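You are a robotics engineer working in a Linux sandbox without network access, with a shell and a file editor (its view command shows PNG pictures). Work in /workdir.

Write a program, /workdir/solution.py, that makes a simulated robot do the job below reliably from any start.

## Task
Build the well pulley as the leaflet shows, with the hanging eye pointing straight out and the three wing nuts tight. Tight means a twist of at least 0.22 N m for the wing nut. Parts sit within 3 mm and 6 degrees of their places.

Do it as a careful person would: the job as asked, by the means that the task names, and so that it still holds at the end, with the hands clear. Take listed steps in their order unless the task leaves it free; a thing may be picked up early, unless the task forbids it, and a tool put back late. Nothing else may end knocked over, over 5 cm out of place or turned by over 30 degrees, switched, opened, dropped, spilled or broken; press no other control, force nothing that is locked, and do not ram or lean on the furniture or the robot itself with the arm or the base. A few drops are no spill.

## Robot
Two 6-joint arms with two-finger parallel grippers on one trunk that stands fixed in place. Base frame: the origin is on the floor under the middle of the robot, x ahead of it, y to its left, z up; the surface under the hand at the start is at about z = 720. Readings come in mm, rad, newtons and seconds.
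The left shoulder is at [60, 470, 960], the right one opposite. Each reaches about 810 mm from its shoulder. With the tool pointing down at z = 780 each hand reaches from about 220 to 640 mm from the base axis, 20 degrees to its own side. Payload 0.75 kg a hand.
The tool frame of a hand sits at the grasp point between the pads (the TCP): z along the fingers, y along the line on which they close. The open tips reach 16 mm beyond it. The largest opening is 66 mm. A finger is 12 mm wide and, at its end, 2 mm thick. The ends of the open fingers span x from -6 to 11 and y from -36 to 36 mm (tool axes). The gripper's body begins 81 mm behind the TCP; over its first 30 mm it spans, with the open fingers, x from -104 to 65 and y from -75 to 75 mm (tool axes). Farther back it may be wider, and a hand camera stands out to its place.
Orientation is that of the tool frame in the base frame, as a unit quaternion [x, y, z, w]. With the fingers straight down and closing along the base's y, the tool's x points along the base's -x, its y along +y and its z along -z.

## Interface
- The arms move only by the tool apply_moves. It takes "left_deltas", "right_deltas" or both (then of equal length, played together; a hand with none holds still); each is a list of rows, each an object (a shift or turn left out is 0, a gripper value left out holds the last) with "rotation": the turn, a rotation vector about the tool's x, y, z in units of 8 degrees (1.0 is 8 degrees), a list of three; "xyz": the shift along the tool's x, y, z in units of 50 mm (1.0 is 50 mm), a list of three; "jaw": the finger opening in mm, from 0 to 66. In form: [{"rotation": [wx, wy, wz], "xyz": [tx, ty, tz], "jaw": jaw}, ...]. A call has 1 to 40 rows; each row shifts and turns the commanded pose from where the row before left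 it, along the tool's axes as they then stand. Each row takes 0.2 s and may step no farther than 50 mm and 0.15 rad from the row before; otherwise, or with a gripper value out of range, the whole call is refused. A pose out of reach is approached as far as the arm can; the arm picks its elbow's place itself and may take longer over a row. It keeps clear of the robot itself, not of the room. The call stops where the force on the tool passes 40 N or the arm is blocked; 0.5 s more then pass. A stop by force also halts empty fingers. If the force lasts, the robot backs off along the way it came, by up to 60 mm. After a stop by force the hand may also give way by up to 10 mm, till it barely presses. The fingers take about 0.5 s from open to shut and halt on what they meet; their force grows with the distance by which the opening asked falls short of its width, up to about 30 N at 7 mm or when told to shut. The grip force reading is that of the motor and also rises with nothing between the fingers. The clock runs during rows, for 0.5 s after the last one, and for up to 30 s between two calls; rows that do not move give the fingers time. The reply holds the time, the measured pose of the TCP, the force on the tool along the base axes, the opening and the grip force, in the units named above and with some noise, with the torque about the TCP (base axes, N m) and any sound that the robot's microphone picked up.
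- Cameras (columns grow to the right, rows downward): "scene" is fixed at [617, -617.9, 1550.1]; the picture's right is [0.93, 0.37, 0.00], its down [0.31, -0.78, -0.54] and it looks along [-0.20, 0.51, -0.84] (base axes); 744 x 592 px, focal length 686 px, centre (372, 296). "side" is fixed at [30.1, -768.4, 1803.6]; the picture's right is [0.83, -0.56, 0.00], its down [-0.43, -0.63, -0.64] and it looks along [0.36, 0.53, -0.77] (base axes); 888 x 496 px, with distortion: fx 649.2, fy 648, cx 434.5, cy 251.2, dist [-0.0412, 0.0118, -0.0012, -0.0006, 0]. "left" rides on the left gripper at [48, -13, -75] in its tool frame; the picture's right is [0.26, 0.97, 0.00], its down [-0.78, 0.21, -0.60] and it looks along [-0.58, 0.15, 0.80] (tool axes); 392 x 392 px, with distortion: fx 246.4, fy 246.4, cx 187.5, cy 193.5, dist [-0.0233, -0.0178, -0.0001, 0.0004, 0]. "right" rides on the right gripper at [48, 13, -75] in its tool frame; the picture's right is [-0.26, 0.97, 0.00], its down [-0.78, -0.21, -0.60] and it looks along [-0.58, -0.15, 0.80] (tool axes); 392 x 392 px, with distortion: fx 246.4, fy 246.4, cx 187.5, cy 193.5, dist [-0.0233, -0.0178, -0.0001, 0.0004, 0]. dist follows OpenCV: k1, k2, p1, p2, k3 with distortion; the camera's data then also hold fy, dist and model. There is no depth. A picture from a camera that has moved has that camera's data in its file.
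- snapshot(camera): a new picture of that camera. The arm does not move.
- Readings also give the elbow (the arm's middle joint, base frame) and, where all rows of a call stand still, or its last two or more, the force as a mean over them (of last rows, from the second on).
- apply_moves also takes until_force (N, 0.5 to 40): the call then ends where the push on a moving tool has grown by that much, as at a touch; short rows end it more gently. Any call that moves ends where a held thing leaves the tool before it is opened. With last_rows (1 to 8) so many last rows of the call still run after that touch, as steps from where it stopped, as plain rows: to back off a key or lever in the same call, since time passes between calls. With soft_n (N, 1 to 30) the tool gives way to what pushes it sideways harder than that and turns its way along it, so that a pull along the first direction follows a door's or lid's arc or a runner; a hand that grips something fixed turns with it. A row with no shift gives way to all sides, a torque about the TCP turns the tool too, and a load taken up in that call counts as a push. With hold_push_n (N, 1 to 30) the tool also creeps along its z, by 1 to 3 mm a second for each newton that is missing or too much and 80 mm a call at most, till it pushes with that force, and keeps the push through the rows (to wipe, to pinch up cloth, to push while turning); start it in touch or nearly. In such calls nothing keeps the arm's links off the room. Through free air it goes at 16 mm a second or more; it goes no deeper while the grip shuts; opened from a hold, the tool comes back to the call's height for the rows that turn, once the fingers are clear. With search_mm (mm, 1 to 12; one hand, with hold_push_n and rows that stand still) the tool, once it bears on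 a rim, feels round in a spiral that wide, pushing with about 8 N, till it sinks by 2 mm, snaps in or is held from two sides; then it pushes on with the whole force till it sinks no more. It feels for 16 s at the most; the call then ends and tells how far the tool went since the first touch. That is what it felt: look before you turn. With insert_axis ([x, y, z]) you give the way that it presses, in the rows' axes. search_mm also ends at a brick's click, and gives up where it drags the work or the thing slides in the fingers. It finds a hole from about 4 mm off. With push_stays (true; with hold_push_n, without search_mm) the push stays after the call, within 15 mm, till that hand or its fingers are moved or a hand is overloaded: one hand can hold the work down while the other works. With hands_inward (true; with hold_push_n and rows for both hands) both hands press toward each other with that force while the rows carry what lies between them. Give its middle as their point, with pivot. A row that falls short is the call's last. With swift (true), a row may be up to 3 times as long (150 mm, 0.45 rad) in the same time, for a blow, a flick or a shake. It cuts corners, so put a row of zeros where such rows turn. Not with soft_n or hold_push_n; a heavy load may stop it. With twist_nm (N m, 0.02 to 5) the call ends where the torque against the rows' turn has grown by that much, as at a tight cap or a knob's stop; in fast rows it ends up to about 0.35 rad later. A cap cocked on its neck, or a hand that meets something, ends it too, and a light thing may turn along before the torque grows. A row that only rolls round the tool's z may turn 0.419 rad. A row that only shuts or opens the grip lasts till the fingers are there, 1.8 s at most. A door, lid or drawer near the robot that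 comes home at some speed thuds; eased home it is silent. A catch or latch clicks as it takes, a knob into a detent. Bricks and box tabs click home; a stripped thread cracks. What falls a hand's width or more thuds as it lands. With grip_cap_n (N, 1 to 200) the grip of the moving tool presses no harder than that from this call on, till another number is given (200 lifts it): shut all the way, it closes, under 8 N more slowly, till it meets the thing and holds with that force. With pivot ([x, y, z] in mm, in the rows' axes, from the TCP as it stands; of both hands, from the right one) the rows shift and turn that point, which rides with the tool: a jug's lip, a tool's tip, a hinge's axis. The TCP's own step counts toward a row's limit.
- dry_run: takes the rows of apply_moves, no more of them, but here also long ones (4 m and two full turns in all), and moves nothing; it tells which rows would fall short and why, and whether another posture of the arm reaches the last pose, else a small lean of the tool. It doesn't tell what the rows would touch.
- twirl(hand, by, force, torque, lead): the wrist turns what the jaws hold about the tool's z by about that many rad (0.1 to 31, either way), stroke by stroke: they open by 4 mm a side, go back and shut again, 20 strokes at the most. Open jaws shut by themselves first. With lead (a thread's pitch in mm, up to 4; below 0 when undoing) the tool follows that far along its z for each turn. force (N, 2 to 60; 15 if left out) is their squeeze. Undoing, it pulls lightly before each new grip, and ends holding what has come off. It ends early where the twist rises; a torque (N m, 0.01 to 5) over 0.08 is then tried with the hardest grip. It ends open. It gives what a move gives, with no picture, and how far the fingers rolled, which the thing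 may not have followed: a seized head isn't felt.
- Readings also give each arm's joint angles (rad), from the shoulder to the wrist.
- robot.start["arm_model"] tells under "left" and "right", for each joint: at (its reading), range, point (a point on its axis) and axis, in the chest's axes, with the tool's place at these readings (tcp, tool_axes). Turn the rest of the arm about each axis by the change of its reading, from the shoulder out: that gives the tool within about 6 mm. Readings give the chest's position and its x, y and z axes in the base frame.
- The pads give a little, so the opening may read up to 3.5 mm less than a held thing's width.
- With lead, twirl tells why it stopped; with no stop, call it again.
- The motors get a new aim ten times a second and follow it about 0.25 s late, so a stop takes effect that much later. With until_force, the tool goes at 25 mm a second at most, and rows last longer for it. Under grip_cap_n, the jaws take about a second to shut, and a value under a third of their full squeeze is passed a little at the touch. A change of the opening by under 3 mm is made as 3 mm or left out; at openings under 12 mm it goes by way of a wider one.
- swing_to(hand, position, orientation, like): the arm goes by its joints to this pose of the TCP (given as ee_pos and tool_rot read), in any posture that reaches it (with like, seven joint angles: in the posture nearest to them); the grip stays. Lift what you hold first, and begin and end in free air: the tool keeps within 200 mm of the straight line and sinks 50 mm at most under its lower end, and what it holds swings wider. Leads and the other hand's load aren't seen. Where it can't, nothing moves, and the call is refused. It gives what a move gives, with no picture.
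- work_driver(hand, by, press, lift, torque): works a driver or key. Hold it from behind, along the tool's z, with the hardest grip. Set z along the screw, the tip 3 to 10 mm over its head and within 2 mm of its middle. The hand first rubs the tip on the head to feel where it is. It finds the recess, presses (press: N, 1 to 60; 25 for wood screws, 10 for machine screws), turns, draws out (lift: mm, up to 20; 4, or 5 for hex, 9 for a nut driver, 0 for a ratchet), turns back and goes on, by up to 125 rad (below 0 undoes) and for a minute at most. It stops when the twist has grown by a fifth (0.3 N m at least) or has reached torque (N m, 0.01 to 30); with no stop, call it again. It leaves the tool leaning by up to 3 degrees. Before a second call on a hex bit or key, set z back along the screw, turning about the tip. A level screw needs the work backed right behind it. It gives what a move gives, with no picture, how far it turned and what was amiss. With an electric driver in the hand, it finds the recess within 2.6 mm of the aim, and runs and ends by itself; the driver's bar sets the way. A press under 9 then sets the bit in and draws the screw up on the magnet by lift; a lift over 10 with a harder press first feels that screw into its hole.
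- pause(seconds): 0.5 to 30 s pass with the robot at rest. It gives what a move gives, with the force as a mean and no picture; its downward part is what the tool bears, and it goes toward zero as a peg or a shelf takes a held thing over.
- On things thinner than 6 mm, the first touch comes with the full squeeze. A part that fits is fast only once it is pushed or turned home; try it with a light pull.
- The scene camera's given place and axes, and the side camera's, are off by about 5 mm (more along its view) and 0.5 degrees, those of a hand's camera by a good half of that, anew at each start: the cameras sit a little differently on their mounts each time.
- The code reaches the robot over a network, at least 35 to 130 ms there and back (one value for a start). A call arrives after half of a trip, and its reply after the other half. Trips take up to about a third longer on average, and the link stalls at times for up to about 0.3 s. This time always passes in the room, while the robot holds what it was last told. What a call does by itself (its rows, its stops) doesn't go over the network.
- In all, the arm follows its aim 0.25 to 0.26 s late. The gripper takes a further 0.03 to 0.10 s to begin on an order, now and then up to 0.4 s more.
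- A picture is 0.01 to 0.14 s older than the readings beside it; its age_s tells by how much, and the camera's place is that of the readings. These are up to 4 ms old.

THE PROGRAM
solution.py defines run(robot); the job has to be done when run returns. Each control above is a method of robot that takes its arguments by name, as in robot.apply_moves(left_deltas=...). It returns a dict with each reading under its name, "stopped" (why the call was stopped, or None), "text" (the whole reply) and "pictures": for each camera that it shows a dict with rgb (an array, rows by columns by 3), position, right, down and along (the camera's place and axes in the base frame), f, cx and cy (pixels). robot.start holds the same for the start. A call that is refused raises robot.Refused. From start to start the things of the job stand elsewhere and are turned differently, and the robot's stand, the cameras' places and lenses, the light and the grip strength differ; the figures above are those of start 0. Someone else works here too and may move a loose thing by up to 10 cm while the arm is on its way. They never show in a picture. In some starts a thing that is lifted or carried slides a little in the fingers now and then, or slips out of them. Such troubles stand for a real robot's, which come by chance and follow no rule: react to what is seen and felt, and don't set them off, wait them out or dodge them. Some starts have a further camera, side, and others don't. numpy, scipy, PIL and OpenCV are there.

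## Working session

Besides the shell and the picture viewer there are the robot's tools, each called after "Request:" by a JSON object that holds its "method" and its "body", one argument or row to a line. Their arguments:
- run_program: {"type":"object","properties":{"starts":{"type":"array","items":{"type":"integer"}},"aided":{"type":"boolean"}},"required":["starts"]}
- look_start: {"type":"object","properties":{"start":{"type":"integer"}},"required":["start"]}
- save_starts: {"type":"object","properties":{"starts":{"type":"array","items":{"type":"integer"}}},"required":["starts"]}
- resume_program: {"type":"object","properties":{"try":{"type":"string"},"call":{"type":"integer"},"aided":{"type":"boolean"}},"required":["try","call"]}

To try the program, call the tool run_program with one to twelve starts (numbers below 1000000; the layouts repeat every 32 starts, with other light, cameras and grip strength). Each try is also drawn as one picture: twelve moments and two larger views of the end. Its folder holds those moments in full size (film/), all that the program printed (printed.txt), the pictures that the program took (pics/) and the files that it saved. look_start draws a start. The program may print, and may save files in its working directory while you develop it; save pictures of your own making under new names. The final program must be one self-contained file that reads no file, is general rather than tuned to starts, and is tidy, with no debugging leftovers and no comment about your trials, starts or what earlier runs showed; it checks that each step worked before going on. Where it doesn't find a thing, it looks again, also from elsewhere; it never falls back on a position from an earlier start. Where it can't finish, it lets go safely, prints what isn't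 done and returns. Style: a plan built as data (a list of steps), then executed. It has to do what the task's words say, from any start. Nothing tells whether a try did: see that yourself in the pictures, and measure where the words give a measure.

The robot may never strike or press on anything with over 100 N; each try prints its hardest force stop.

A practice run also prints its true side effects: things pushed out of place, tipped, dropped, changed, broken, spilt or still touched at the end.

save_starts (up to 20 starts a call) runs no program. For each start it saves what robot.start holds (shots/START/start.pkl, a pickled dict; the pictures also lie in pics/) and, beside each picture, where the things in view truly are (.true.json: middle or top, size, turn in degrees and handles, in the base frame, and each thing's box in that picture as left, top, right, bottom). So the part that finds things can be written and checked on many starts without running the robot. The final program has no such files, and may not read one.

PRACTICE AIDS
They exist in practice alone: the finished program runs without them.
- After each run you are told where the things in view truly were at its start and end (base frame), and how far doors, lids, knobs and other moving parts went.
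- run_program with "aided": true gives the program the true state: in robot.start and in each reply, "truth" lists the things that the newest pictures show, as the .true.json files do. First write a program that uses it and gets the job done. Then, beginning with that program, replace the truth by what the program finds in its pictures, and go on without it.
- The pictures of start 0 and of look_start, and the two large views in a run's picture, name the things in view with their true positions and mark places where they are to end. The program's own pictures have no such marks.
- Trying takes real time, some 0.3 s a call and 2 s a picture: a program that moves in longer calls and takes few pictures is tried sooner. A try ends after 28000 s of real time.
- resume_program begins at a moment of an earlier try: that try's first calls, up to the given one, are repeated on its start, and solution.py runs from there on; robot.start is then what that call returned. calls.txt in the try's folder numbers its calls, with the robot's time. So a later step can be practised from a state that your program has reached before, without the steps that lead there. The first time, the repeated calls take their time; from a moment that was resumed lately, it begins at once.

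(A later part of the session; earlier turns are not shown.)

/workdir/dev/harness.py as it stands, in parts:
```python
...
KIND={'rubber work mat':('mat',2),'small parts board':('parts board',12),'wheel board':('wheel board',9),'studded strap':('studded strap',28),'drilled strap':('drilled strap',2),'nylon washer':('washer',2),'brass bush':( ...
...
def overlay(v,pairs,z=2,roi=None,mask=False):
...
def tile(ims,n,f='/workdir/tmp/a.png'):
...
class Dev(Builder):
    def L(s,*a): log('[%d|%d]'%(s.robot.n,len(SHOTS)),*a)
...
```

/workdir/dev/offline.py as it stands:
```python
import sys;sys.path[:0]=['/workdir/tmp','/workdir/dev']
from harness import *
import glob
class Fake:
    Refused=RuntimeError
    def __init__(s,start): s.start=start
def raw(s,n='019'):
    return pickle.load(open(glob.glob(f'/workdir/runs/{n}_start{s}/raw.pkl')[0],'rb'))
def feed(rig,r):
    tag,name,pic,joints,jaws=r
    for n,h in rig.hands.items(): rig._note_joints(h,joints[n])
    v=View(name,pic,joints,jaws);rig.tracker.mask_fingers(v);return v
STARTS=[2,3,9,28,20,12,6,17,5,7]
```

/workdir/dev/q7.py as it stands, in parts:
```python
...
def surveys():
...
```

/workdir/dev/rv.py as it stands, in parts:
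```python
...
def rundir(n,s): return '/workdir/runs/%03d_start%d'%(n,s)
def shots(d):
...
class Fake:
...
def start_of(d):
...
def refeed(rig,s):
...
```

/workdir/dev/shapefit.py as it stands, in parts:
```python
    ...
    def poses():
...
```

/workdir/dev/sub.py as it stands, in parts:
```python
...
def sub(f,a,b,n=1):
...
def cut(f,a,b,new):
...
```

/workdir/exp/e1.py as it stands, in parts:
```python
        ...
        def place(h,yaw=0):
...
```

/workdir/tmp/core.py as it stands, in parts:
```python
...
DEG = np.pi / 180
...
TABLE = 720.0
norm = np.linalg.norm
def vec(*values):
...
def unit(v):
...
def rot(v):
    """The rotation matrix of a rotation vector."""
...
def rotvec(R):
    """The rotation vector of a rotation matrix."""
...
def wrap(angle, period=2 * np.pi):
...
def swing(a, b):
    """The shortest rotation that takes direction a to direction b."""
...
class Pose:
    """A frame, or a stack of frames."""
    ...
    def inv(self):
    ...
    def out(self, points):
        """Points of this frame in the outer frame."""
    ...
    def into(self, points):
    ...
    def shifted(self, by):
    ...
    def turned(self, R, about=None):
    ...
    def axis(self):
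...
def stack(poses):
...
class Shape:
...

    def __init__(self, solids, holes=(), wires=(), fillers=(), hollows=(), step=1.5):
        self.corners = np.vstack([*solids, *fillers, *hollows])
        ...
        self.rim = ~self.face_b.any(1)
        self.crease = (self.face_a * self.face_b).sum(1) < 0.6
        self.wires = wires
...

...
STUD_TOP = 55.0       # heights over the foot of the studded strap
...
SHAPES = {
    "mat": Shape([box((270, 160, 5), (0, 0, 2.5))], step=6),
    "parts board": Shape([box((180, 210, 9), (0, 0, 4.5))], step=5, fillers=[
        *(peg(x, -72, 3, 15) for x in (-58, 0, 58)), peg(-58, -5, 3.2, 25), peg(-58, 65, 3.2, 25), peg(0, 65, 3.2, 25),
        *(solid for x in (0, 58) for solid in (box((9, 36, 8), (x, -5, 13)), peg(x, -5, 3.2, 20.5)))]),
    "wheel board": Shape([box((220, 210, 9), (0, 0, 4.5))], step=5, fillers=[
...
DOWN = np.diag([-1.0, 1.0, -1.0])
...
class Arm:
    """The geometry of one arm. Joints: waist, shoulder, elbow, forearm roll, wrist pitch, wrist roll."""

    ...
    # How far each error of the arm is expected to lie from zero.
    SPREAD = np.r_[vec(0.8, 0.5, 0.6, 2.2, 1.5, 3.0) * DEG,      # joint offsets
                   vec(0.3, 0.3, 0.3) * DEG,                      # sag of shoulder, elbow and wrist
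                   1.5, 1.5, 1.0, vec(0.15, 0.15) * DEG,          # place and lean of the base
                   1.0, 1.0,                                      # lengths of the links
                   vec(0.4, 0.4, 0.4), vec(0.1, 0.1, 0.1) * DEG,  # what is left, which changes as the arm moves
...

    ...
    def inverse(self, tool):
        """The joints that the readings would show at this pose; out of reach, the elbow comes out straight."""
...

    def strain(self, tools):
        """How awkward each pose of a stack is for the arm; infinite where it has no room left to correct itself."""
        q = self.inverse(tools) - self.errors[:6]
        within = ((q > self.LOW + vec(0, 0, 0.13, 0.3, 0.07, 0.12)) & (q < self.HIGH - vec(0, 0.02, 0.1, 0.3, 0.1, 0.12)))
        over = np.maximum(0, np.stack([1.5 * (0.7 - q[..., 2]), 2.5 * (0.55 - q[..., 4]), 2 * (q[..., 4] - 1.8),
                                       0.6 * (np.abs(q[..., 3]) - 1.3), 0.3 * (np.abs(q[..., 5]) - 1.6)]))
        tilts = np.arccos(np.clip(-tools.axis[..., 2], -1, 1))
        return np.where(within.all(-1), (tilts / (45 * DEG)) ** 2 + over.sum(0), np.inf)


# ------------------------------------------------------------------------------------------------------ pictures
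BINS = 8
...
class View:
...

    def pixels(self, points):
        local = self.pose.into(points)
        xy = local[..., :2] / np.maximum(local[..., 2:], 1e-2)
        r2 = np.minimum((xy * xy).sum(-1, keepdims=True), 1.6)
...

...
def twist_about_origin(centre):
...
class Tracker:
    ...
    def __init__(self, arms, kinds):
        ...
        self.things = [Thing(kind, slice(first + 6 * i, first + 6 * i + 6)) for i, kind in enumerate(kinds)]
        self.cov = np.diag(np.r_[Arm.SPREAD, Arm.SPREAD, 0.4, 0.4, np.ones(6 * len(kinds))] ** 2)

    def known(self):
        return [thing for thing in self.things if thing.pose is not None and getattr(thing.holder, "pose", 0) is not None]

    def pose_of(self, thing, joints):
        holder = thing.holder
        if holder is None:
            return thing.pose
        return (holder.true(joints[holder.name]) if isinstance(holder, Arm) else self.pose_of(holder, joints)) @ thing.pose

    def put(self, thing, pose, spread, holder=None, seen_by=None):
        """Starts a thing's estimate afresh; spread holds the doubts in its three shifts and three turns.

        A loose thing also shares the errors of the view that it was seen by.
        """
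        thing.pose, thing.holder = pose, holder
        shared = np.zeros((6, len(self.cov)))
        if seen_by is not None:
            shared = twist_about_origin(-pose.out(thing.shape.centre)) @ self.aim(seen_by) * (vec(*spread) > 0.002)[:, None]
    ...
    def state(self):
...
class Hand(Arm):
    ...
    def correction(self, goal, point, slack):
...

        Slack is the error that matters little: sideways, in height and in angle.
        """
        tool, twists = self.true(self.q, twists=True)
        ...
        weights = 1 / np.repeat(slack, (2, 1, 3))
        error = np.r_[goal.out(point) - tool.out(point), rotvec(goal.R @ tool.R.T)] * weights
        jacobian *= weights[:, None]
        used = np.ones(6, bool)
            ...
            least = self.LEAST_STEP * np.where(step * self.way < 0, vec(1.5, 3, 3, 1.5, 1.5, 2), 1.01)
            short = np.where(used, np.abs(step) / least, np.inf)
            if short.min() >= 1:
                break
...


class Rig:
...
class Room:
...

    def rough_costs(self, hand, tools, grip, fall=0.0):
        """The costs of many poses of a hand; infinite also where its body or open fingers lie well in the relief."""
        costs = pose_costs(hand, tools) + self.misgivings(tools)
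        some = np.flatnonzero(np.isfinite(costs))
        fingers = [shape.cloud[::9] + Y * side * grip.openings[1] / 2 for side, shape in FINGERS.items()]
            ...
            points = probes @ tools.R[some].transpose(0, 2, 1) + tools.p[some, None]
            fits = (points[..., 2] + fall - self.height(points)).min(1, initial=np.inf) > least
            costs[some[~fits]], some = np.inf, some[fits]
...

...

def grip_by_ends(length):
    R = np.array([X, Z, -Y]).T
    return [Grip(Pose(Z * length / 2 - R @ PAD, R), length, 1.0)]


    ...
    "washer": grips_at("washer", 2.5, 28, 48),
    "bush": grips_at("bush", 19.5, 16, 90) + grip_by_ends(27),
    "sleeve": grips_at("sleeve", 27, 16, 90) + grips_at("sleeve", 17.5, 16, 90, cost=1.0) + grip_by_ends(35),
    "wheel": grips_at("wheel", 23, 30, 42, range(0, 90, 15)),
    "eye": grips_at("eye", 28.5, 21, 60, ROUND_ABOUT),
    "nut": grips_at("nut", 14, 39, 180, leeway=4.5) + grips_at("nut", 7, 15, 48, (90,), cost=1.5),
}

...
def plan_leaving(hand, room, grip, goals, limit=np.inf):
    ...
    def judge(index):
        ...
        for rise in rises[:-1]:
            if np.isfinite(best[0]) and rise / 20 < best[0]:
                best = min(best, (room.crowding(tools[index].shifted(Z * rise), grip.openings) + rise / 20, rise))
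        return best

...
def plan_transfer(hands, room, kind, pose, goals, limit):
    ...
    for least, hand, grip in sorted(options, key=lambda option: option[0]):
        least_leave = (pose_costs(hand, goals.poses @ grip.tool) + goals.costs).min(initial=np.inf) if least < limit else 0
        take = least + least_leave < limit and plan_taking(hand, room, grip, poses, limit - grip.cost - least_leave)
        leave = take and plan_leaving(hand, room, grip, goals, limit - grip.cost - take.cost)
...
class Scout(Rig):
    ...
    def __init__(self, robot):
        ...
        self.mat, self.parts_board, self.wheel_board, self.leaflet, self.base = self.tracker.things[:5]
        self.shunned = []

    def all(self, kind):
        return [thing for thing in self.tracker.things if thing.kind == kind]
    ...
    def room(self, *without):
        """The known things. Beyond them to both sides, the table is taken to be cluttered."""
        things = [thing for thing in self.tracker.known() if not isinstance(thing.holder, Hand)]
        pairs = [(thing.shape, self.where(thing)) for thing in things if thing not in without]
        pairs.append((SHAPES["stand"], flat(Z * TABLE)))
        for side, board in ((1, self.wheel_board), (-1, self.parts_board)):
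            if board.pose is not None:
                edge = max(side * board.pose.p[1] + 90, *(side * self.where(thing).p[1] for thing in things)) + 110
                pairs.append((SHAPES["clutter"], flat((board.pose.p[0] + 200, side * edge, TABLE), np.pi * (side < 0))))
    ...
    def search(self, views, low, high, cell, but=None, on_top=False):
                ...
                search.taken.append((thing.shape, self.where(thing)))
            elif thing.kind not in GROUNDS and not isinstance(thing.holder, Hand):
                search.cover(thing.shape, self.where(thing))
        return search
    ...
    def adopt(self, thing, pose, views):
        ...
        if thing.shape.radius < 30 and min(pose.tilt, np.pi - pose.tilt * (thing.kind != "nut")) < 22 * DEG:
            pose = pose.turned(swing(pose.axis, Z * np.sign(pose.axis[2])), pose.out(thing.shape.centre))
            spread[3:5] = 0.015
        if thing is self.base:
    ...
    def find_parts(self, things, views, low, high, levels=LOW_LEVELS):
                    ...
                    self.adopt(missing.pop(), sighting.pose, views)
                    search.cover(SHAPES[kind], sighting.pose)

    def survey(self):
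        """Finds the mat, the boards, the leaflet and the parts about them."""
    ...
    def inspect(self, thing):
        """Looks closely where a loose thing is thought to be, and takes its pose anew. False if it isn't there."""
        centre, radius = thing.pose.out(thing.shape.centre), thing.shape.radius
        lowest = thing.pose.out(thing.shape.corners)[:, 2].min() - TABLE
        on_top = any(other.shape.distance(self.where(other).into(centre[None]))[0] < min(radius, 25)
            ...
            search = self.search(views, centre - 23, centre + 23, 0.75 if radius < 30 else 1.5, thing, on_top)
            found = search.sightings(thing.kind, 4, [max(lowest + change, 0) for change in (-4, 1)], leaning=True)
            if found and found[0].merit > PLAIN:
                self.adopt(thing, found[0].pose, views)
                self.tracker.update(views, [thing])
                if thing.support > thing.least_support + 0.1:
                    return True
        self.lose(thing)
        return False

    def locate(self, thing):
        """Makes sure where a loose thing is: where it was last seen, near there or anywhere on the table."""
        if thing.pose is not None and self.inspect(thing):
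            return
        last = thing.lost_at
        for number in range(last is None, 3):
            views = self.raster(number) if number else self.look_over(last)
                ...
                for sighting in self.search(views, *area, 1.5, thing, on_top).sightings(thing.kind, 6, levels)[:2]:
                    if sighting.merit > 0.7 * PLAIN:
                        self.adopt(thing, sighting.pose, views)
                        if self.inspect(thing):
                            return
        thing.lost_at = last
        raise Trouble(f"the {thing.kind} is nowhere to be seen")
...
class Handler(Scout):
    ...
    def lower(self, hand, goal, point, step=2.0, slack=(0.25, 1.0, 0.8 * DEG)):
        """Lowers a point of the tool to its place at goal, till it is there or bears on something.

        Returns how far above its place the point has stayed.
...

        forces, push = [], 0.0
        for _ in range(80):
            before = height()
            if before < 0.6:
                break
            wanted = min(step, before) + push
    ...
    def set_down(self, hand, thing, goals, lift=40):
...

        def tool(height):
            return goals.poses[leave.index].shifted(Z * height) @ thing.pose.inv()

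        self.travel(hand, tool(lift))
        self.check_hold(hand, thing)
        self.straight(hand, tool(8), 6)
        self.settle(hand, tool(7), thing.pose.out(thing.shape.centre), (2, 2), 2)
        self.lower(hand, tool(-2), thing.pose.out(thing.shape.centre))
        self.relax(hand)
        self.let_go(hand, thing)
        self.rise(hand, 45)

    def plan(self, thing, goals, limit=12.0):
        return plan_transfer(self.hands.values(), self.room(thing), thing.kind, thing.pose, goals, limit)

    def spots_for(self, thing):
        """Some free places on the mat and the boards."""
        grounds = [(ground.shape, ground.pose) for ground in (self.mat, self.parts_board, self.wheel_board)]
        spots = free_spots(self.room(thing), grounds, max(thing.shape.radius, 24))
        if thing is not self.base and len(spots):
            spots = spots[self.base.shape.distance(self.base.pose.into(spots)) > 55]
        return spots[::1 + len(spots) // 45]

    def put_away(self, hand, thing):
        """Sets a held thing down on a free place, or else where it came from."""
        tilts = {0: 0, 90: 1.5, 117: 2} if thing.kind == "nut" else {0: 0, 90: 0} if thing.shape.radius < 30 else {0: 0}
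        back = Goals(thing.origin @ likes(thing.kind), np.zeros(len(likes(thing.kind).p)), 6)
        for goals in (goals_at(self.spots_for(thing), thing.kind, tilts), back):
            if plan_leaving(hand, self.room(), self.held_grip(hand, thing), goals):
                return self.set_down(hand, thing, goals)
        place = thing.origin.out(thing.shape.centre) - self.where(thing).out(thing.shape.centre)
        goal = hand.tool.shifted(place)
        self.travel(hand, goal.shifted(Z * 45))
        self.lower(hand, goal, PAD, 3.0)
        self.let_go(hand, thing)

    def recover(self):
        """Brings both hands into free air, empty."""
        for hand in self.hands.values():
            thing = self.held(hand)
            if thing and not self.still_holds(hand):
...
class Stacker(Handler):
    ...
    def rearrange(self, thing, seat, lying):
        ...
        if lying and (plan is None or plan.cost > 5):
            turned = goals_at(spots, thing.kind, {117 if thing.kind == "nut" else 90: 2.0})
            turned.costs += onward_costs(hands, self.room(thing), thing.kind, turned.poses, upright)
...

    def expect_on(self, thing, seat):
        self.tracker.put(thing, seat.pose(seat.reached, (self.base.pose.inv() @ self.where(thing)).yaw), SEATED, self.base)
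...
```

```bash
cd /workdir/dev; python3 - <<'E'
from sub import *
# --- arm prior and soft limits
sub('p2','''    SPREAD = np.r_[vec(0.8, 0.5, 0.6, 2.2, 1.5, 3.0) * DEG,      # joint offsets
                   vec(0.3, 0.3, 0.3) * DEG,                      # sag of shoulder, elbow and wrist
                   1.5, 1.5, 1.0, vec(0.15, 0.15) * DEG,          # place and lean of the base
''','''    SPREAD = np.r_[vec(1.5, 0.6, 0.7, 3.8, 1.8, 3.0) * DEG,      # joint offsets
                   vec(0.3, 0.3, 0.3) * DEG,                      # sag of shoulder, elbow and wrist
                   5.0, 2.0, 1.0, vec(0.15, 0.15) * DEG,          # place and lean of the base
''')
cut('p2','    def strain(self, tools):',None,'''    def strain(self, tools):
        """How awkward each pose of a stack is for the arm; infinite where it has no room left to correct itself."""
        q = self.inverse(tools) - self.errors[:6]
        spare = np.minimum((q - self.LOW) / vec(0.05, 0.05, 0.13, 0.3, 0.07, 0.12),
                           (self.HIGH - q) / vec(0.05, 0.03, 0.1, 0.3, 0.1, 0.12)).min(-1)
        over = np.maximum(0, np.stack([1.5 * (0.7 - q[..., 2]), 2.5 * (0.55 - q[..., 4]), 2 * (q[..., 4] - 1.8),
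                                       0.6 * (np.abs(q[..., 3]) - 1.3), 0.3 * (np.abs(q[..., 5]) - 1.6), 12 * (1 - spare)]))
        tilts = np.arccos(np.clip(-tools.axis[..., 2], -1, 1))
        return np.where(spare > 0.25, (tilts / (45 * DEG)) ** 2 + over.sum(0), np.inf)
''')
sub('p3','''np.ones(6 * len(kinds))] ** 2)
''','''np.ones(6 * len(kinds))] ** 2)
        # Over the table, an arm's errors add up to only some millimetres at the fingertips.
        for name, arm in arms.items():
            tool, twists = self._tool_twists(name, arm.inverse(Pose(vec(450, 0.75 * arm.shoulder[1], TABLE + 60), DOWN)))
            for row, noise in zip(twist_about_origin(-tool.p)[:3] @ twists, (2.5, 3.5, 3.5)):
                self._take_in(row, 0.0, noise)

    def _take_in(self, row, surprise, noise):
        """One measurement: how it changes with the state, by how much it differs from what was expected, and its noise."""
        gain = self.cov @ row / (row @ self.cov @ row + noise ** 2)
        self.cov = self.cov - np.outer(gain, row @ self.cov)
        self._apply(gain * surprise)

    def touch(self, thing, ground, joints, height):
        """Takes in that a thing's foot has come to bear at a height in the axes of another thing."""
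        (pose, twists), (frame, others) = (self._thing_twists(each, joints) for each in (thing, ground))
        row = frame.axis @ twist_about_origin(-pose.p)[:3] @ (twists - others)
        self._take_in(row, np.clip(height - frame.into(pose.p)[2], -3, 3), 0.6)
''')
# --- correction within the joints' limits
sub('p4','''        Slack is the error that matters little: sideways, in height and in angle.
''','''        Slack is the error that matters little: sideways, in height and in angle. The place goes before the angle.
''')
sub('p4','''        error = np.r_[goal.out(point) - tool.out(point), rotvec(goal.R @ tool.R.T)] * weights
''','''        turn = rotvec(goal.R @ tool.R.T)
        error = np.r_[goal.out(point) - tool.out(point), unit(turn) * min(norm(turn), 4 * DEG)] * weights
''')
sub('p4','''            short = np.where(used, np.abs(step) / least, np.inf)
''','''            barred = np.where(step > 0, self.q + step > self.HIGH, self.q + step < self.LOW)
            short = np.where(used, np.abs(step) / least * ~barred, np.inf)
''')
# --- planning at the height from which a thing may fall
sub('p5','def rough_costs(self, hand, tools, grip, fall=0.0):','def rough_costs(self, hand, tools, grip, rise):')
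sub('p5','''        """The costs of many poses of a hand; infinite also where its body or open fingers lie well in the relief."""
        costs = pose_costs(hand, tools) + self.misgivings(tools)
''','''        """The costs of many poses of a hand that may stay a little higher; infinite also well inside the relief."""
        misgivings, tools = self.misgivings(tools), tools.shifted(Z * rise)
        costs = pose_costs(hand, tools) + misgivings
''')
sub('p5','(points[..., 2] + fall - self.height(points))','(points[..., 2] - self.height(points))')
sub('p5','''            if np.isfinite(best[0]) and rise / 20 < best[0]:
                best = min(best, (room.crowding(tools[index].shifted(Z * rise), grip.openings) + rise / 20, rise))
''','''            tool = tools[index].shifted(Z * rise)
            if np.isfinite(best[0]) and rise / 20 < best[0] and np.isfinite(hand.strain(tool)):
                best = min(best, (room.crowding(tool, grip.openings) + rise / 20, rise))
''')
sub('p5','''        least_leave = (pose_costs(hand, goals.poses @ grip.tool) + goals.costs).min(initial=np.inf) if least < limit else 0
        take = least + least_leave < limit and''','''        if least >= limit:
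            break
        least_leave = (pose_costs(hand, goals.poses.shifted(Z * goals.fall) @ grip.tool) + goals.costs).min(initial=np.inf)
        take = least + least_leave < limit and''')
sub('p5','''def grip_by_ends(length):
    R = np.array([X, Z, -Y]).T
    return [Grip(Pose(Z * length / 2 - R @ PAD, R), length, 1.0)]
''','''def grips_by_ends(length, azimuths=(0,), sides=(1,), cost=1.0):
    """Grips along a thing's axis."""
    turns = [rot(Z * azimuth * DEG) @ np.array([side * X, side * Z, -Y]).T for azimuth in azimuths for side in sides]
    return [Grip(Pose(Z * length / 2 - R @ PAD, R), length, cost) for R in turns]
''')
sub('p5','grip_by_ends(27)','grips_by_ends(27)');sub('p5','grip_by_ends(35)','grips_by_ends(35)')
sub('p5','''    "nut": grips_at("nut", 14, 39, 180, leeway=4.5) + grips_at("nut", 7, 15, 48, (90,), cost=1.5),
''','''    "nut": (grips_at("nut", 14, 39, 180, leeway=4.5) + grips_at("nut", 7, 15, 48, (90,), cost=1.5)
            + grips_by_ends(9.5, range(-24, 25, 12), (1, -1), 2.0)),
''')
# --- the grounds' own edges are no evidence
sub('p6','''    def pixels(self, points):
        offsets = points - self.pose.p
''','''    def mute(self, shape, pose):
        """Takes away the edges of the mat or a board."""
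        corners, muted = np.rint(self.pixels(pose.out(shape.solids[0]))).astype(np.int32), np.zeros_like(self.free)
        cv2.polylines(muted, [cv2.convexHull(corners), cv2.convexHull(corners[1::2].copy())], True, 1, 3)
        self.layers[:BINS, muted > 0] = np.minimum(self.layers[:BINS, muted > 0], 0)

    def pixels(self, points):
        offsets = points - self.pose.p
''')
sub('p7','''            elif thing.kind not in GROUNDS and not isinstance(thing.holder, Hand):
''','''            elif thing.kind in GROUNDS:
                for overhead in search.overheads:
                    overhead.mute(thing.shape, thing.pose)
            elif not isinstance(thing.holder, Hand):
''')
# --- clutter edge from confirmed places only
sub('p7','''        self.shunned = []
''','''        self.shunned = []
        self.places = [Z * 0]     # where parts have been seen for sure
''')
sub('p7','''        things = [thing for thing in self.tracker.known() if not isinstance(thing.holder, Hand)]
        pairs = [(thing.shape, self.where(thing)) for thing in things if thing not in without]
''','''        pairs = [(thing.shape, self.where(thing)) for thing in self.tracker.known()
                 if not isinstance(thing.holder, Hand) and thing not in without]
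''')
sub('p7','*(side * self.where(thing).p[1] for thing in things)) + 110','*(side * place[1] for place in self.places)) + 110')
sub('p7','''                    search.cover(SHAPES[kind], sighting.pose)
''','''                    search.cover(SHAPES[kind], sighting.pose)
                    self.places.append(sighting.pose.p)
''')
sub('p7','''            pose = pose.turned(swing(pose.axis, Z * np.sign(pose.axis[2])), pose.out(thing.shape.centre))
''','''            top = Z * thing.shape.corners[:, 2].max() * (pose.axis[2] > 0)
            pose = pose.turned(swing(pose.axis, Z * np.sign(pose.axis[2])), pose.out(top))
''')
cut('p7','''            found = search.sightings(thing.kind, 4,''','''        self.lose(thing)
        return False''','''            found = search.sightings(thing.kind, 4, [max(lowest + change, 0) for change in (-4, 1)], leaning=True)
            before, fits = self.tracker.state(), []
            for sighting in found[:2] + [search.refine(thing.kind, expected)]:
                if sighting.merit > 0.7 * PLAIN:
                    self.adopt(thing, sighting.pose, views)
                    self.tracker.update(views, [thing])
                    if thing.support > thing.least_support + (0.1 if sighting.merit > PLAIN else 0.3):
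                        fits.append((thing.support + sighting.merit, self.tracker.state()))
                    self.tracker.restore(before)
            if fits:
                self.tracker.restore(max(fits, key=lambda fit: fit[0])[1])
                self.places.append(thing.pose.p)
                return True
''')
sub('p7','''        centre, radius = thing.pose.out(thing.shape.centre), thing.shape.radius
        lowest''','''        expected, centre, radius = thing.pose, thing.pose.out(thing.shape.centre), thing.shape.radius
        lowest''')
sub('p7','''        last = thing.lost_at
        for number''','''        last, refuted = thing.lost_at, []
        for number''')
sub('p7','''                    if sighting.merit > 0.7 * PLAIN:
                        self.adopt(thing, sighting.pose, views)
                        if self.inspect(thing):
                            return
''','''                    place = sighting.pose.out(thing.shape.centre)
                    if sighting.merit > 0.7 * PLAIN and all(norm(place - other) > 12 for other in refuted):
                        self.adopt(thing, sighting.pose, views)
                        if self.inspect(thing):
                            return
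                        refuted.append(place)
''')
# --- lowering
sub('p8','''        """Lowers a point of the tool to its place at goal, till it is there or bears on something.
''','''        """Lowers a point of the tool to its place at goal, till it is there, bears on something or goes astray.
''')
sub('p8','''        forces, push = [], 0.0
        for _ in range(80):
            before = height()
            if before < 0.6:
''','''        def stray():
            return vec(norm((hand.tool.out(point) - goal.out(point))[:2]), norm(rotvec(goal.R @ hand.tool.R.T)))

        forces, push, allowed = [], 0.0, stray() + (5, 6 * DEG)
        for _ in range(80):
            before = height()
            if before < 0.6 or np.any(stray() > allowed):
''')
sub('p8','{0: 0, 90: 1.5, 117: 2} if','{0: 0, 88: 1.5, 117: 2} if')
sub('p9a','''{117 if thing.kind == "nut" else 90: 2.0})''','''{117: 2.0, 88: 2.5} if thing.kind == "nut" else {90: 2.0})''')
cut('p9a','''        def tool(height):
            goal = self.seat_goals''','''    def expect_on''','''        def tool(height):
            goal = self.seat_goals(seat).poses[leave.index]
            return Pose(self.stud(seat, height), goal.R) @ thing.pose.inv()

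        def foot():
            return self.base.pose.into(self.where(thing).p) - X * seat.along

        def watch():
            view = self.check_hold(hand, thing)
            if self.support(self.base) < 0.33 and self.refit([view], self.base, np.outer((2, 5), SHOVE)) < 0.4:
                raise Trouble("the studded strap is not where it was seen")

        def enter(gate, hops):
            for aside in hops:
                watch()
                self.settle(hand, tool(gate + 2.5).shifted(aside), thing.pose.p, (0.55, 1.2), 7)
                short = self.lower(hand, tool(gate - 6).shifted(aside), thing.pose.p, 2.5, slack)
                watch()
                if foot()[2] < gate - 2.4 and norm(foot()[:2]) < 4:
                    return True
                if short > 3 and seat is not TOP_STRAP and norm(foot()[:2]) < 4:
                    self.tracker.touch(thing, self.base, self.joints(), gate - 0.2)
                self.rise(hand, 3.5 + max(gate + 2.5 - foot()[2], 2))
            return False

        def slide(height):
            """Lowers the part along the stud, which guides it; the hand turns no more."""
            self.lower(hand, hand.tool.shifted(self.stud(seat, height) - self.where(thing).p), thing.pose.p, 3.5, slack)

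        slack = (0.25, 1.0, (0.3 if seat is TOP_STRAP else 0.8) * DEG)
        self.travel(hand, tool(STUD_TOP + 22))
        watch()
        self.straight(hand, tool(STUD_TOP + 8), 6)
        if not enter(STUD_TOP, HOPS):
            raise Trouble(f"the {thing.kind} does not go on to its stud")
        if seat is WHEEL:
            slide(HIGH_WASHER.height + 5)
            enter(HIGH_WASHER.height, HOPS[1:5])
        # A part that has swivelled in the fingers would jam on the stud, but slides down once it is let go.
        if seat.kind != "nut" and (self.where(thing).tilt < 7 * DEG or thing.shape.radius > 30):
            slide(seat.height + leave.rise)
        height = foot()[2]
        self.let_go(hand, thing)
        self.expect_on(thing, seat)
        self.rise(hand, STUD_TOP + 28 - height)

''')
E
cat ../src/p*.py > ../tmp/core.py
cat > q8.py <<'E'
from offline import *
from rv import rundir,shots,refeed,start_of
import q7
np.set_printoptions(precision=1,suppress=True,linewidth=200)
Arm.SPREAD[:]=SP
for s,rig,V,T in q7.surveys():
    try:
        rig.find_grounds(V);out=''
        for th in rig.tracker.things[:3]:
            out+=''.join(' | %s %.1f s%.2f'%((th.pose.p-t['centre'])[:2],wrap(th.pose.yaw/DEG-t['yaw'],180),th.support) for t in T if KIND.get(t['name'],[0])[0]==th.kind)
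        print(s,out)
    except Trouble as e: print(s,e,rig.mat.support,rig.parts_board.support,rig.wheel_board.support)
E
sed -i 's/^import q7/SP=Arm.SPREAD.copy()\nimport q7/' q8.py; time python3 q8.py
```

```text
2  | [-0.6  1.7] -0.1 s0.95 | [-1.3  3. ] -0.1 s0.89 | [-0.3  1.2] 0.0 s0.94
3  | [-1.4  1.5] -0.1 s0.89 | [-1.3  1.8] 0.1 s0.86 | [-2.8 -0. ] 0.1 s0.89
9  | [-0.3  0.1] -0.1 s0.93 | [ 0.1 -0.3] 0.1 s0.93 | [-0.2  0.1] -0.5 s0.99
28  | [0.8 1.1] 0.4 s0.87 | [0.8 1.1] -0.0 s0.92 | [-0.5  1.9] -0.3 s0.91
20  | [-1.4 -1.8] -0.2 s0.73 | [-1.2 -2.4] 0.3 s0.88 | [-0.9 -2.7] -0.4 s0.93
12  | [0.  0.5] -0.0 s0.82 | [-0.5  1.4] -0.1 s0.78 | [ 0.2 -0.3] 0.2 s0.85
6  | [-2.4 -0.5] -0.1 s0.87 | [-1.   0.8] 0.0 s0.95 | [-1.7 -1.3] -0.4 s0.84
17  | [-1.5 -2.4] 0.0 s0.85 | [-0.4 -1.6] 0.2 s0.86 | [-1.4 -2.7] -0.2 s0.86
5  | [0.6 2.7] 0.1 s0.94 | [1.5 3.7] 0.3 s0.91 | [0.7 1.6] 0.0 s0.92
7  | [-0.8 -1. ] 0.5 s0.72 | [-0.6  0.6] 0.1 s0.92 | [-1.4 -1.5] 0.4 s0.94
21 the pictures do not agree on where the mat is 0.4352478054622576 0.8630267502100553 0.840942092969002
4  | [-1.4 -0.1] -0.3 s0.95 | [-1.6  0.3] 0.0 s0.90 | [-0.4 -1.6] 0.1 s0.97
53  | [-2.   1.9] 0.1 s0.90 | [-2.   3.2] 0.1 s0.84 | [-2.4  1. ] 0.5 s0.73
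68  | [-1.   0.8] -0.2 s0.79 | [-1.1  0.1] 0.1 s0.90 | [-1.3 -1.2] 0.2 s0.86
35  | [-1.2  2.1] -0.2 s0.95 | [-1.3  2.4] -0.1 s0.91 | [-1.9  0.2] 0.0 s0.91
44  | [-0.7 -0.4] -0.0 s0.73 | [-0.8  0.5] -0.2 s0.85 | [-0.6 -1. ] 0.1 s0.80
52  | [-0.7 -1.1] -0.1 s0.78 | [-1.1 -1.2] 0.1 s0.92 | [-1.2 -1.7] -0.4 s0.85
34  | [-0.5 -0.3] -0.4 s0.91 | [-1.5 -0.1] -0.5 s0.86 | [0.1 0.4] -0.2 s0.91
38  | [-1.7 -0.3] -0.2 s0.94 | [-0.4  1. ] 0.1 s0.97 | [-1.3 -1. ] -0.2 s0.87
49  | [-1.5 -2. ] -0.1 s0.91 | [-1.3 -1.4] -0.0 s0.90 | [-0.6 -3.4] -0.3 s0.90
real	1m0.010s
user	0m57.553s
sys	0m2.248s
```

```bash
cd /workdir/dev; cat > t.py <<'E'
from offline import *
from rv import rundir,shots,refeed,start_of
d=rundir(21,21);S,L=shots(d);rig=Builder(Fake(start_of(d)));V=[refeed(rig,x) for x in S[:12]]
old=rig.tracker.update
def up(views,things=None,rough=False):
    old(views,things,rough);print(views[0].name,len(views),[(t.kind,t.pose.p,round(t.pose.yaw/DEG,1),round(t.support,2),int(t.shown)) for t in things])
rig.tracker.update=up
try: rig.find_grounds(V)
except Trouble as e: print(e)
print([(t['name'],t['centre']) for n,k,kw,x in L[:30] for t in x.get('truth',[]) if 'mat' in t['name']][:1])
for h in rig.hands.values(): print(h.errors[:6]/DEG,h.errors[9:12])
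for v in V: rig.tracker.aim(v)
tile([overlay(v,[(t.shape,t.pose) for t in rig.tracker.known()],1) for v in V[2:6]+V[8:12]],4)
E
python3 t.py
```

```text
right 6 [('parts board', array([ 413.6, -288.4,  720. ]), np.float64(-89.6), np.float64(0.86), 3188)]
left 6 [('wheel board', array([427.5, 258.6, 720. ]), np.float64(-89.5), np.float64(0.84), 3296)]
left 12 []
right 6 [('mat', array([460.8, -24.7, 720. ]), np.float64(-89.4), np.float64(0.44), 2453)]
the pictures do not agree on where the mat is
[('rubber work mat', [465.0, -25.0, 722.0])]
[-0.3 -0.1  0.3  0.5  1.2  2.2] [ 5.1 -0.3 -0. ]
[-0.4  0.3  0.1  2.3  1.9  0.3] [ 7.1 -0.   0.1]
```

View /workdir/tmp/a.png

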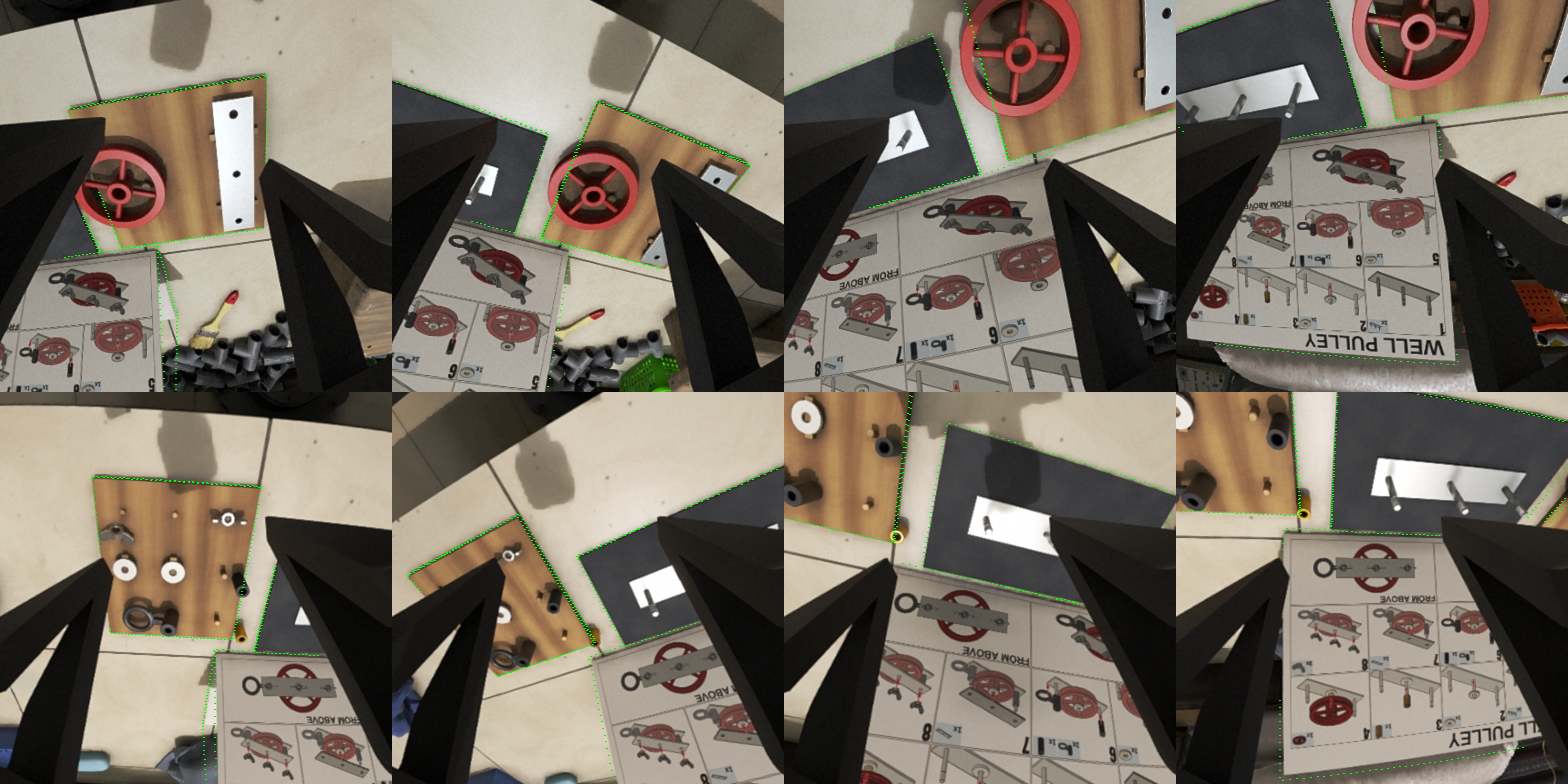

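```bash
cd /workdir/dev; python3 - <<'E'
from sub import *
sub('p1','hollows=(), step=1.5):','hollows=(), step=1.5, creases=True):')
sub('p1','self.crease = (self.face_a * self.face_b).sum(1) < 0.6','self.crease = ((self.face_a * self.face_b).sum(1) < 0.6) & creases')
sub('p1','(0, 0, 2.5))], step=6)','(0, 0, 2.5))], step=6, creases=False)')
E
cat ../src/p*.py > ../tmp/core.py; python3 q8.py
```

```text
2  | [-0.2  1.9] -0.1 s0.99 | [-0.9  2. ] -0.2 s0.89 | [-0.3  1.4] 0.0 s0.94
3  | [-1.8  1.7] -0.1 s0.97 | [-1.4  1.5] 0.2 s0.86 | [-3.   0.1] 0.0 s0.89
9  | [-0.1  0.2] -0.1 s0.99 | [ 0.2 -0.2] 0.0 s0.93 | [-0.1  0.1] -0.4 s0.99
28  | [0.6 0.9] 0.3 s1.00 | [0.7 0.9] 0.0 s0.92 | [-0.5  1.9] -0.4 s0.91
20  | [-0.4 -1.9] -0.2 s0.81 | [-1.3 -2.2] 0.3 s0.88 | [-0.3 -2.4] -0.4 s0.93
12  | [ 0.5 -0.4] 0.0 s0.87 | [-0.4  0.4] -0.1 s0.78 | [0.2 0.3] 0.2 s0.85
6  | [-1.5 -0.3] -0.3 s0.98 | [-1.2  0.6] -0.0 s0.95 | [-1.4 -0.7] -0.3 s0.84
17  | [-0.8 -1.1] 0.1 s0.80 | [-0.1 -0.8] 0.3 s0.86 | [-1. -2.] -0.2 s0.86
5  | [1.  3.5] 0.2 s1.00 | [1.7 3.2] 0.3 s0.91 | [0.6 2. ] 0.1 s0.92
7  | [ 0.2 -1.1] 0.4 s0.99 | [-0.2 -0.1] 0.2 s0.92 | [-0.9 -0.8] 0.4 s0.94
21  | [-1.   1.2] 0.2 s0.98 | [-2.   1.9] 0.2 s0.86 | [-2.2  0.2] 0.7 s0.84
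4  | [-0.3 -0.5] -0.3 s1.00 | [-1.   0.5] -0.0 s0.90 | [-0.2 -2. ] 0.1 s0.97
53 the pictures do not agree on where the mat is 0.4884048194983007 0.8362060590761355 0.7298335171395557
68  | [-0.9  0.8] -0.1 s0.63 | [-0.9  0.5] 0.2 s0.90 | [-1.5 -1.5] 0.0 s0.86
35  | [-1.2  2.4] -0.2 s0.98 | [-1.3  2.3] 0.0 s0.91 | [-2.   0.2] 0.0 s0.91
44  | [-0.4 -0.6] -0.1 s0.87 | [-0.9 -0.7] -0.1 s0.85 | [-0.3 -0.4] 0.0 s0.80
52  | [-0.5 -0.8] -0.1 s0.81 | [-1.1 -0.9] 0.2 s0.92 | [-1.1 -1.8] -0.4 s0.85
34  | [-0.   0.1] -0.3 s0.99 | [-1.8  0. ] -0.3 s0.86 | [0.4 0.6] -0.1 s0.91
38  | [-1.5  0.1] -0.2 s0.98 | [-0.6  0.7] 0.1 s0.97 | [-1.5 -0.4] -0.2 s0.87
49  | [-1.1 -0.7] 0.0 s0.85 | [-1.  -0.5] 0.1 s0.90 | [-0.3 -2.6] -0.3 s0.90
```

```bash
cd /workdir/dev; cat > t.py <<'E'
from offline import *
from rv import rundir,shots,refeed,start_of
d=rundir(23,53);S,L=shots(d);rig=Builder(Fake(start_of(d)));V=[refeed(rig,x) for x in S[:12]]
old=rig.tracker.update;T=rig.tracker;om=T._measure
def me(o,reach):
    r=om(o,reach)
    if r[0][0] is rig.mat: print(reach,rig.mat.pose.p,round(rig.mat.pose.yaw/DEG,1),[round(float(np.median(np.abs(x[1]))),1) for x in r])
    return r
T._measure=me
def up(views,things=None,rough=False):
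    if rig.mat in things: print('before',rig.mat.pose.p,rig.mat.pose.yaw/DEG)
    old(views,things,rough);print(views[0].name,len(views),[(t.kind,t.pose.p,round(t.pose.yaw/DEG,1),round(t.support,2),int(t.shown)) for t in things])
rig.tracker.update=up
try: rig.find_grounds(V)
except Trouble as e: print(e)
print([(t['name'],t['centre']) for n,k,kw,x in L[:30] for t in x.get('truth',[]) if 'mat' in t['name']][:1])
for v in V: rig.tracker.aim(v)
tile([overlay(v,[(t.shape,t.pose) for t in rig.tracker.known()],2) for v in V[8:12]],2)
E
python3 t.py
```

```text
right 6 [('parts board', array([ 412.8, -288.5,  720. ]), np.float64(-89.9), np.float64(0.84), 3137)]
left 6 [('wheel board', array([427.5, 261.4, 720. ]), np.float64(-89.5), np.float64(0.73), 3271)]
left 12 []
before [454. -20. 720.] -90.0
8 [459.8 -23.1 720. ] -89.9 [1.0, 0.9, 0.9, 1.3, 1.3]
6 [461.4 -22.7 720. ] -89.7 [1.5, 1.2, 0.8, 1.3, 1.0]
5 [461.6 -22.7 720. ] -89.7 [1.6, 1.2, 0.9, 1.3, 0.9]
4 [461.6 -22.7 720. ] -89.7 [1.7, 1.3, 0.9, 1.3, 0.9]
3 [461.7 -22.8 720. ] -89.7 [1.8, 1.4, 0.9, 1.3, 0.9]
2 [461.7 -22.9 720. ] -89.7 [1.9, 1.4, 0.9, 1.2, 0.9]
2 [461.6 -23.  720. ] -89.6 [1.9, 1.4, 1.0, 1.3, 0.7]
right 6 [('mat', array([461.6, -23. , 720. ]), np.float64(-89.6), np.float64(0.49), 1727)]
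the pictures do not agree on where the mat is
[('rubber work mat', [465.0, -25.0, 722.0])]
```

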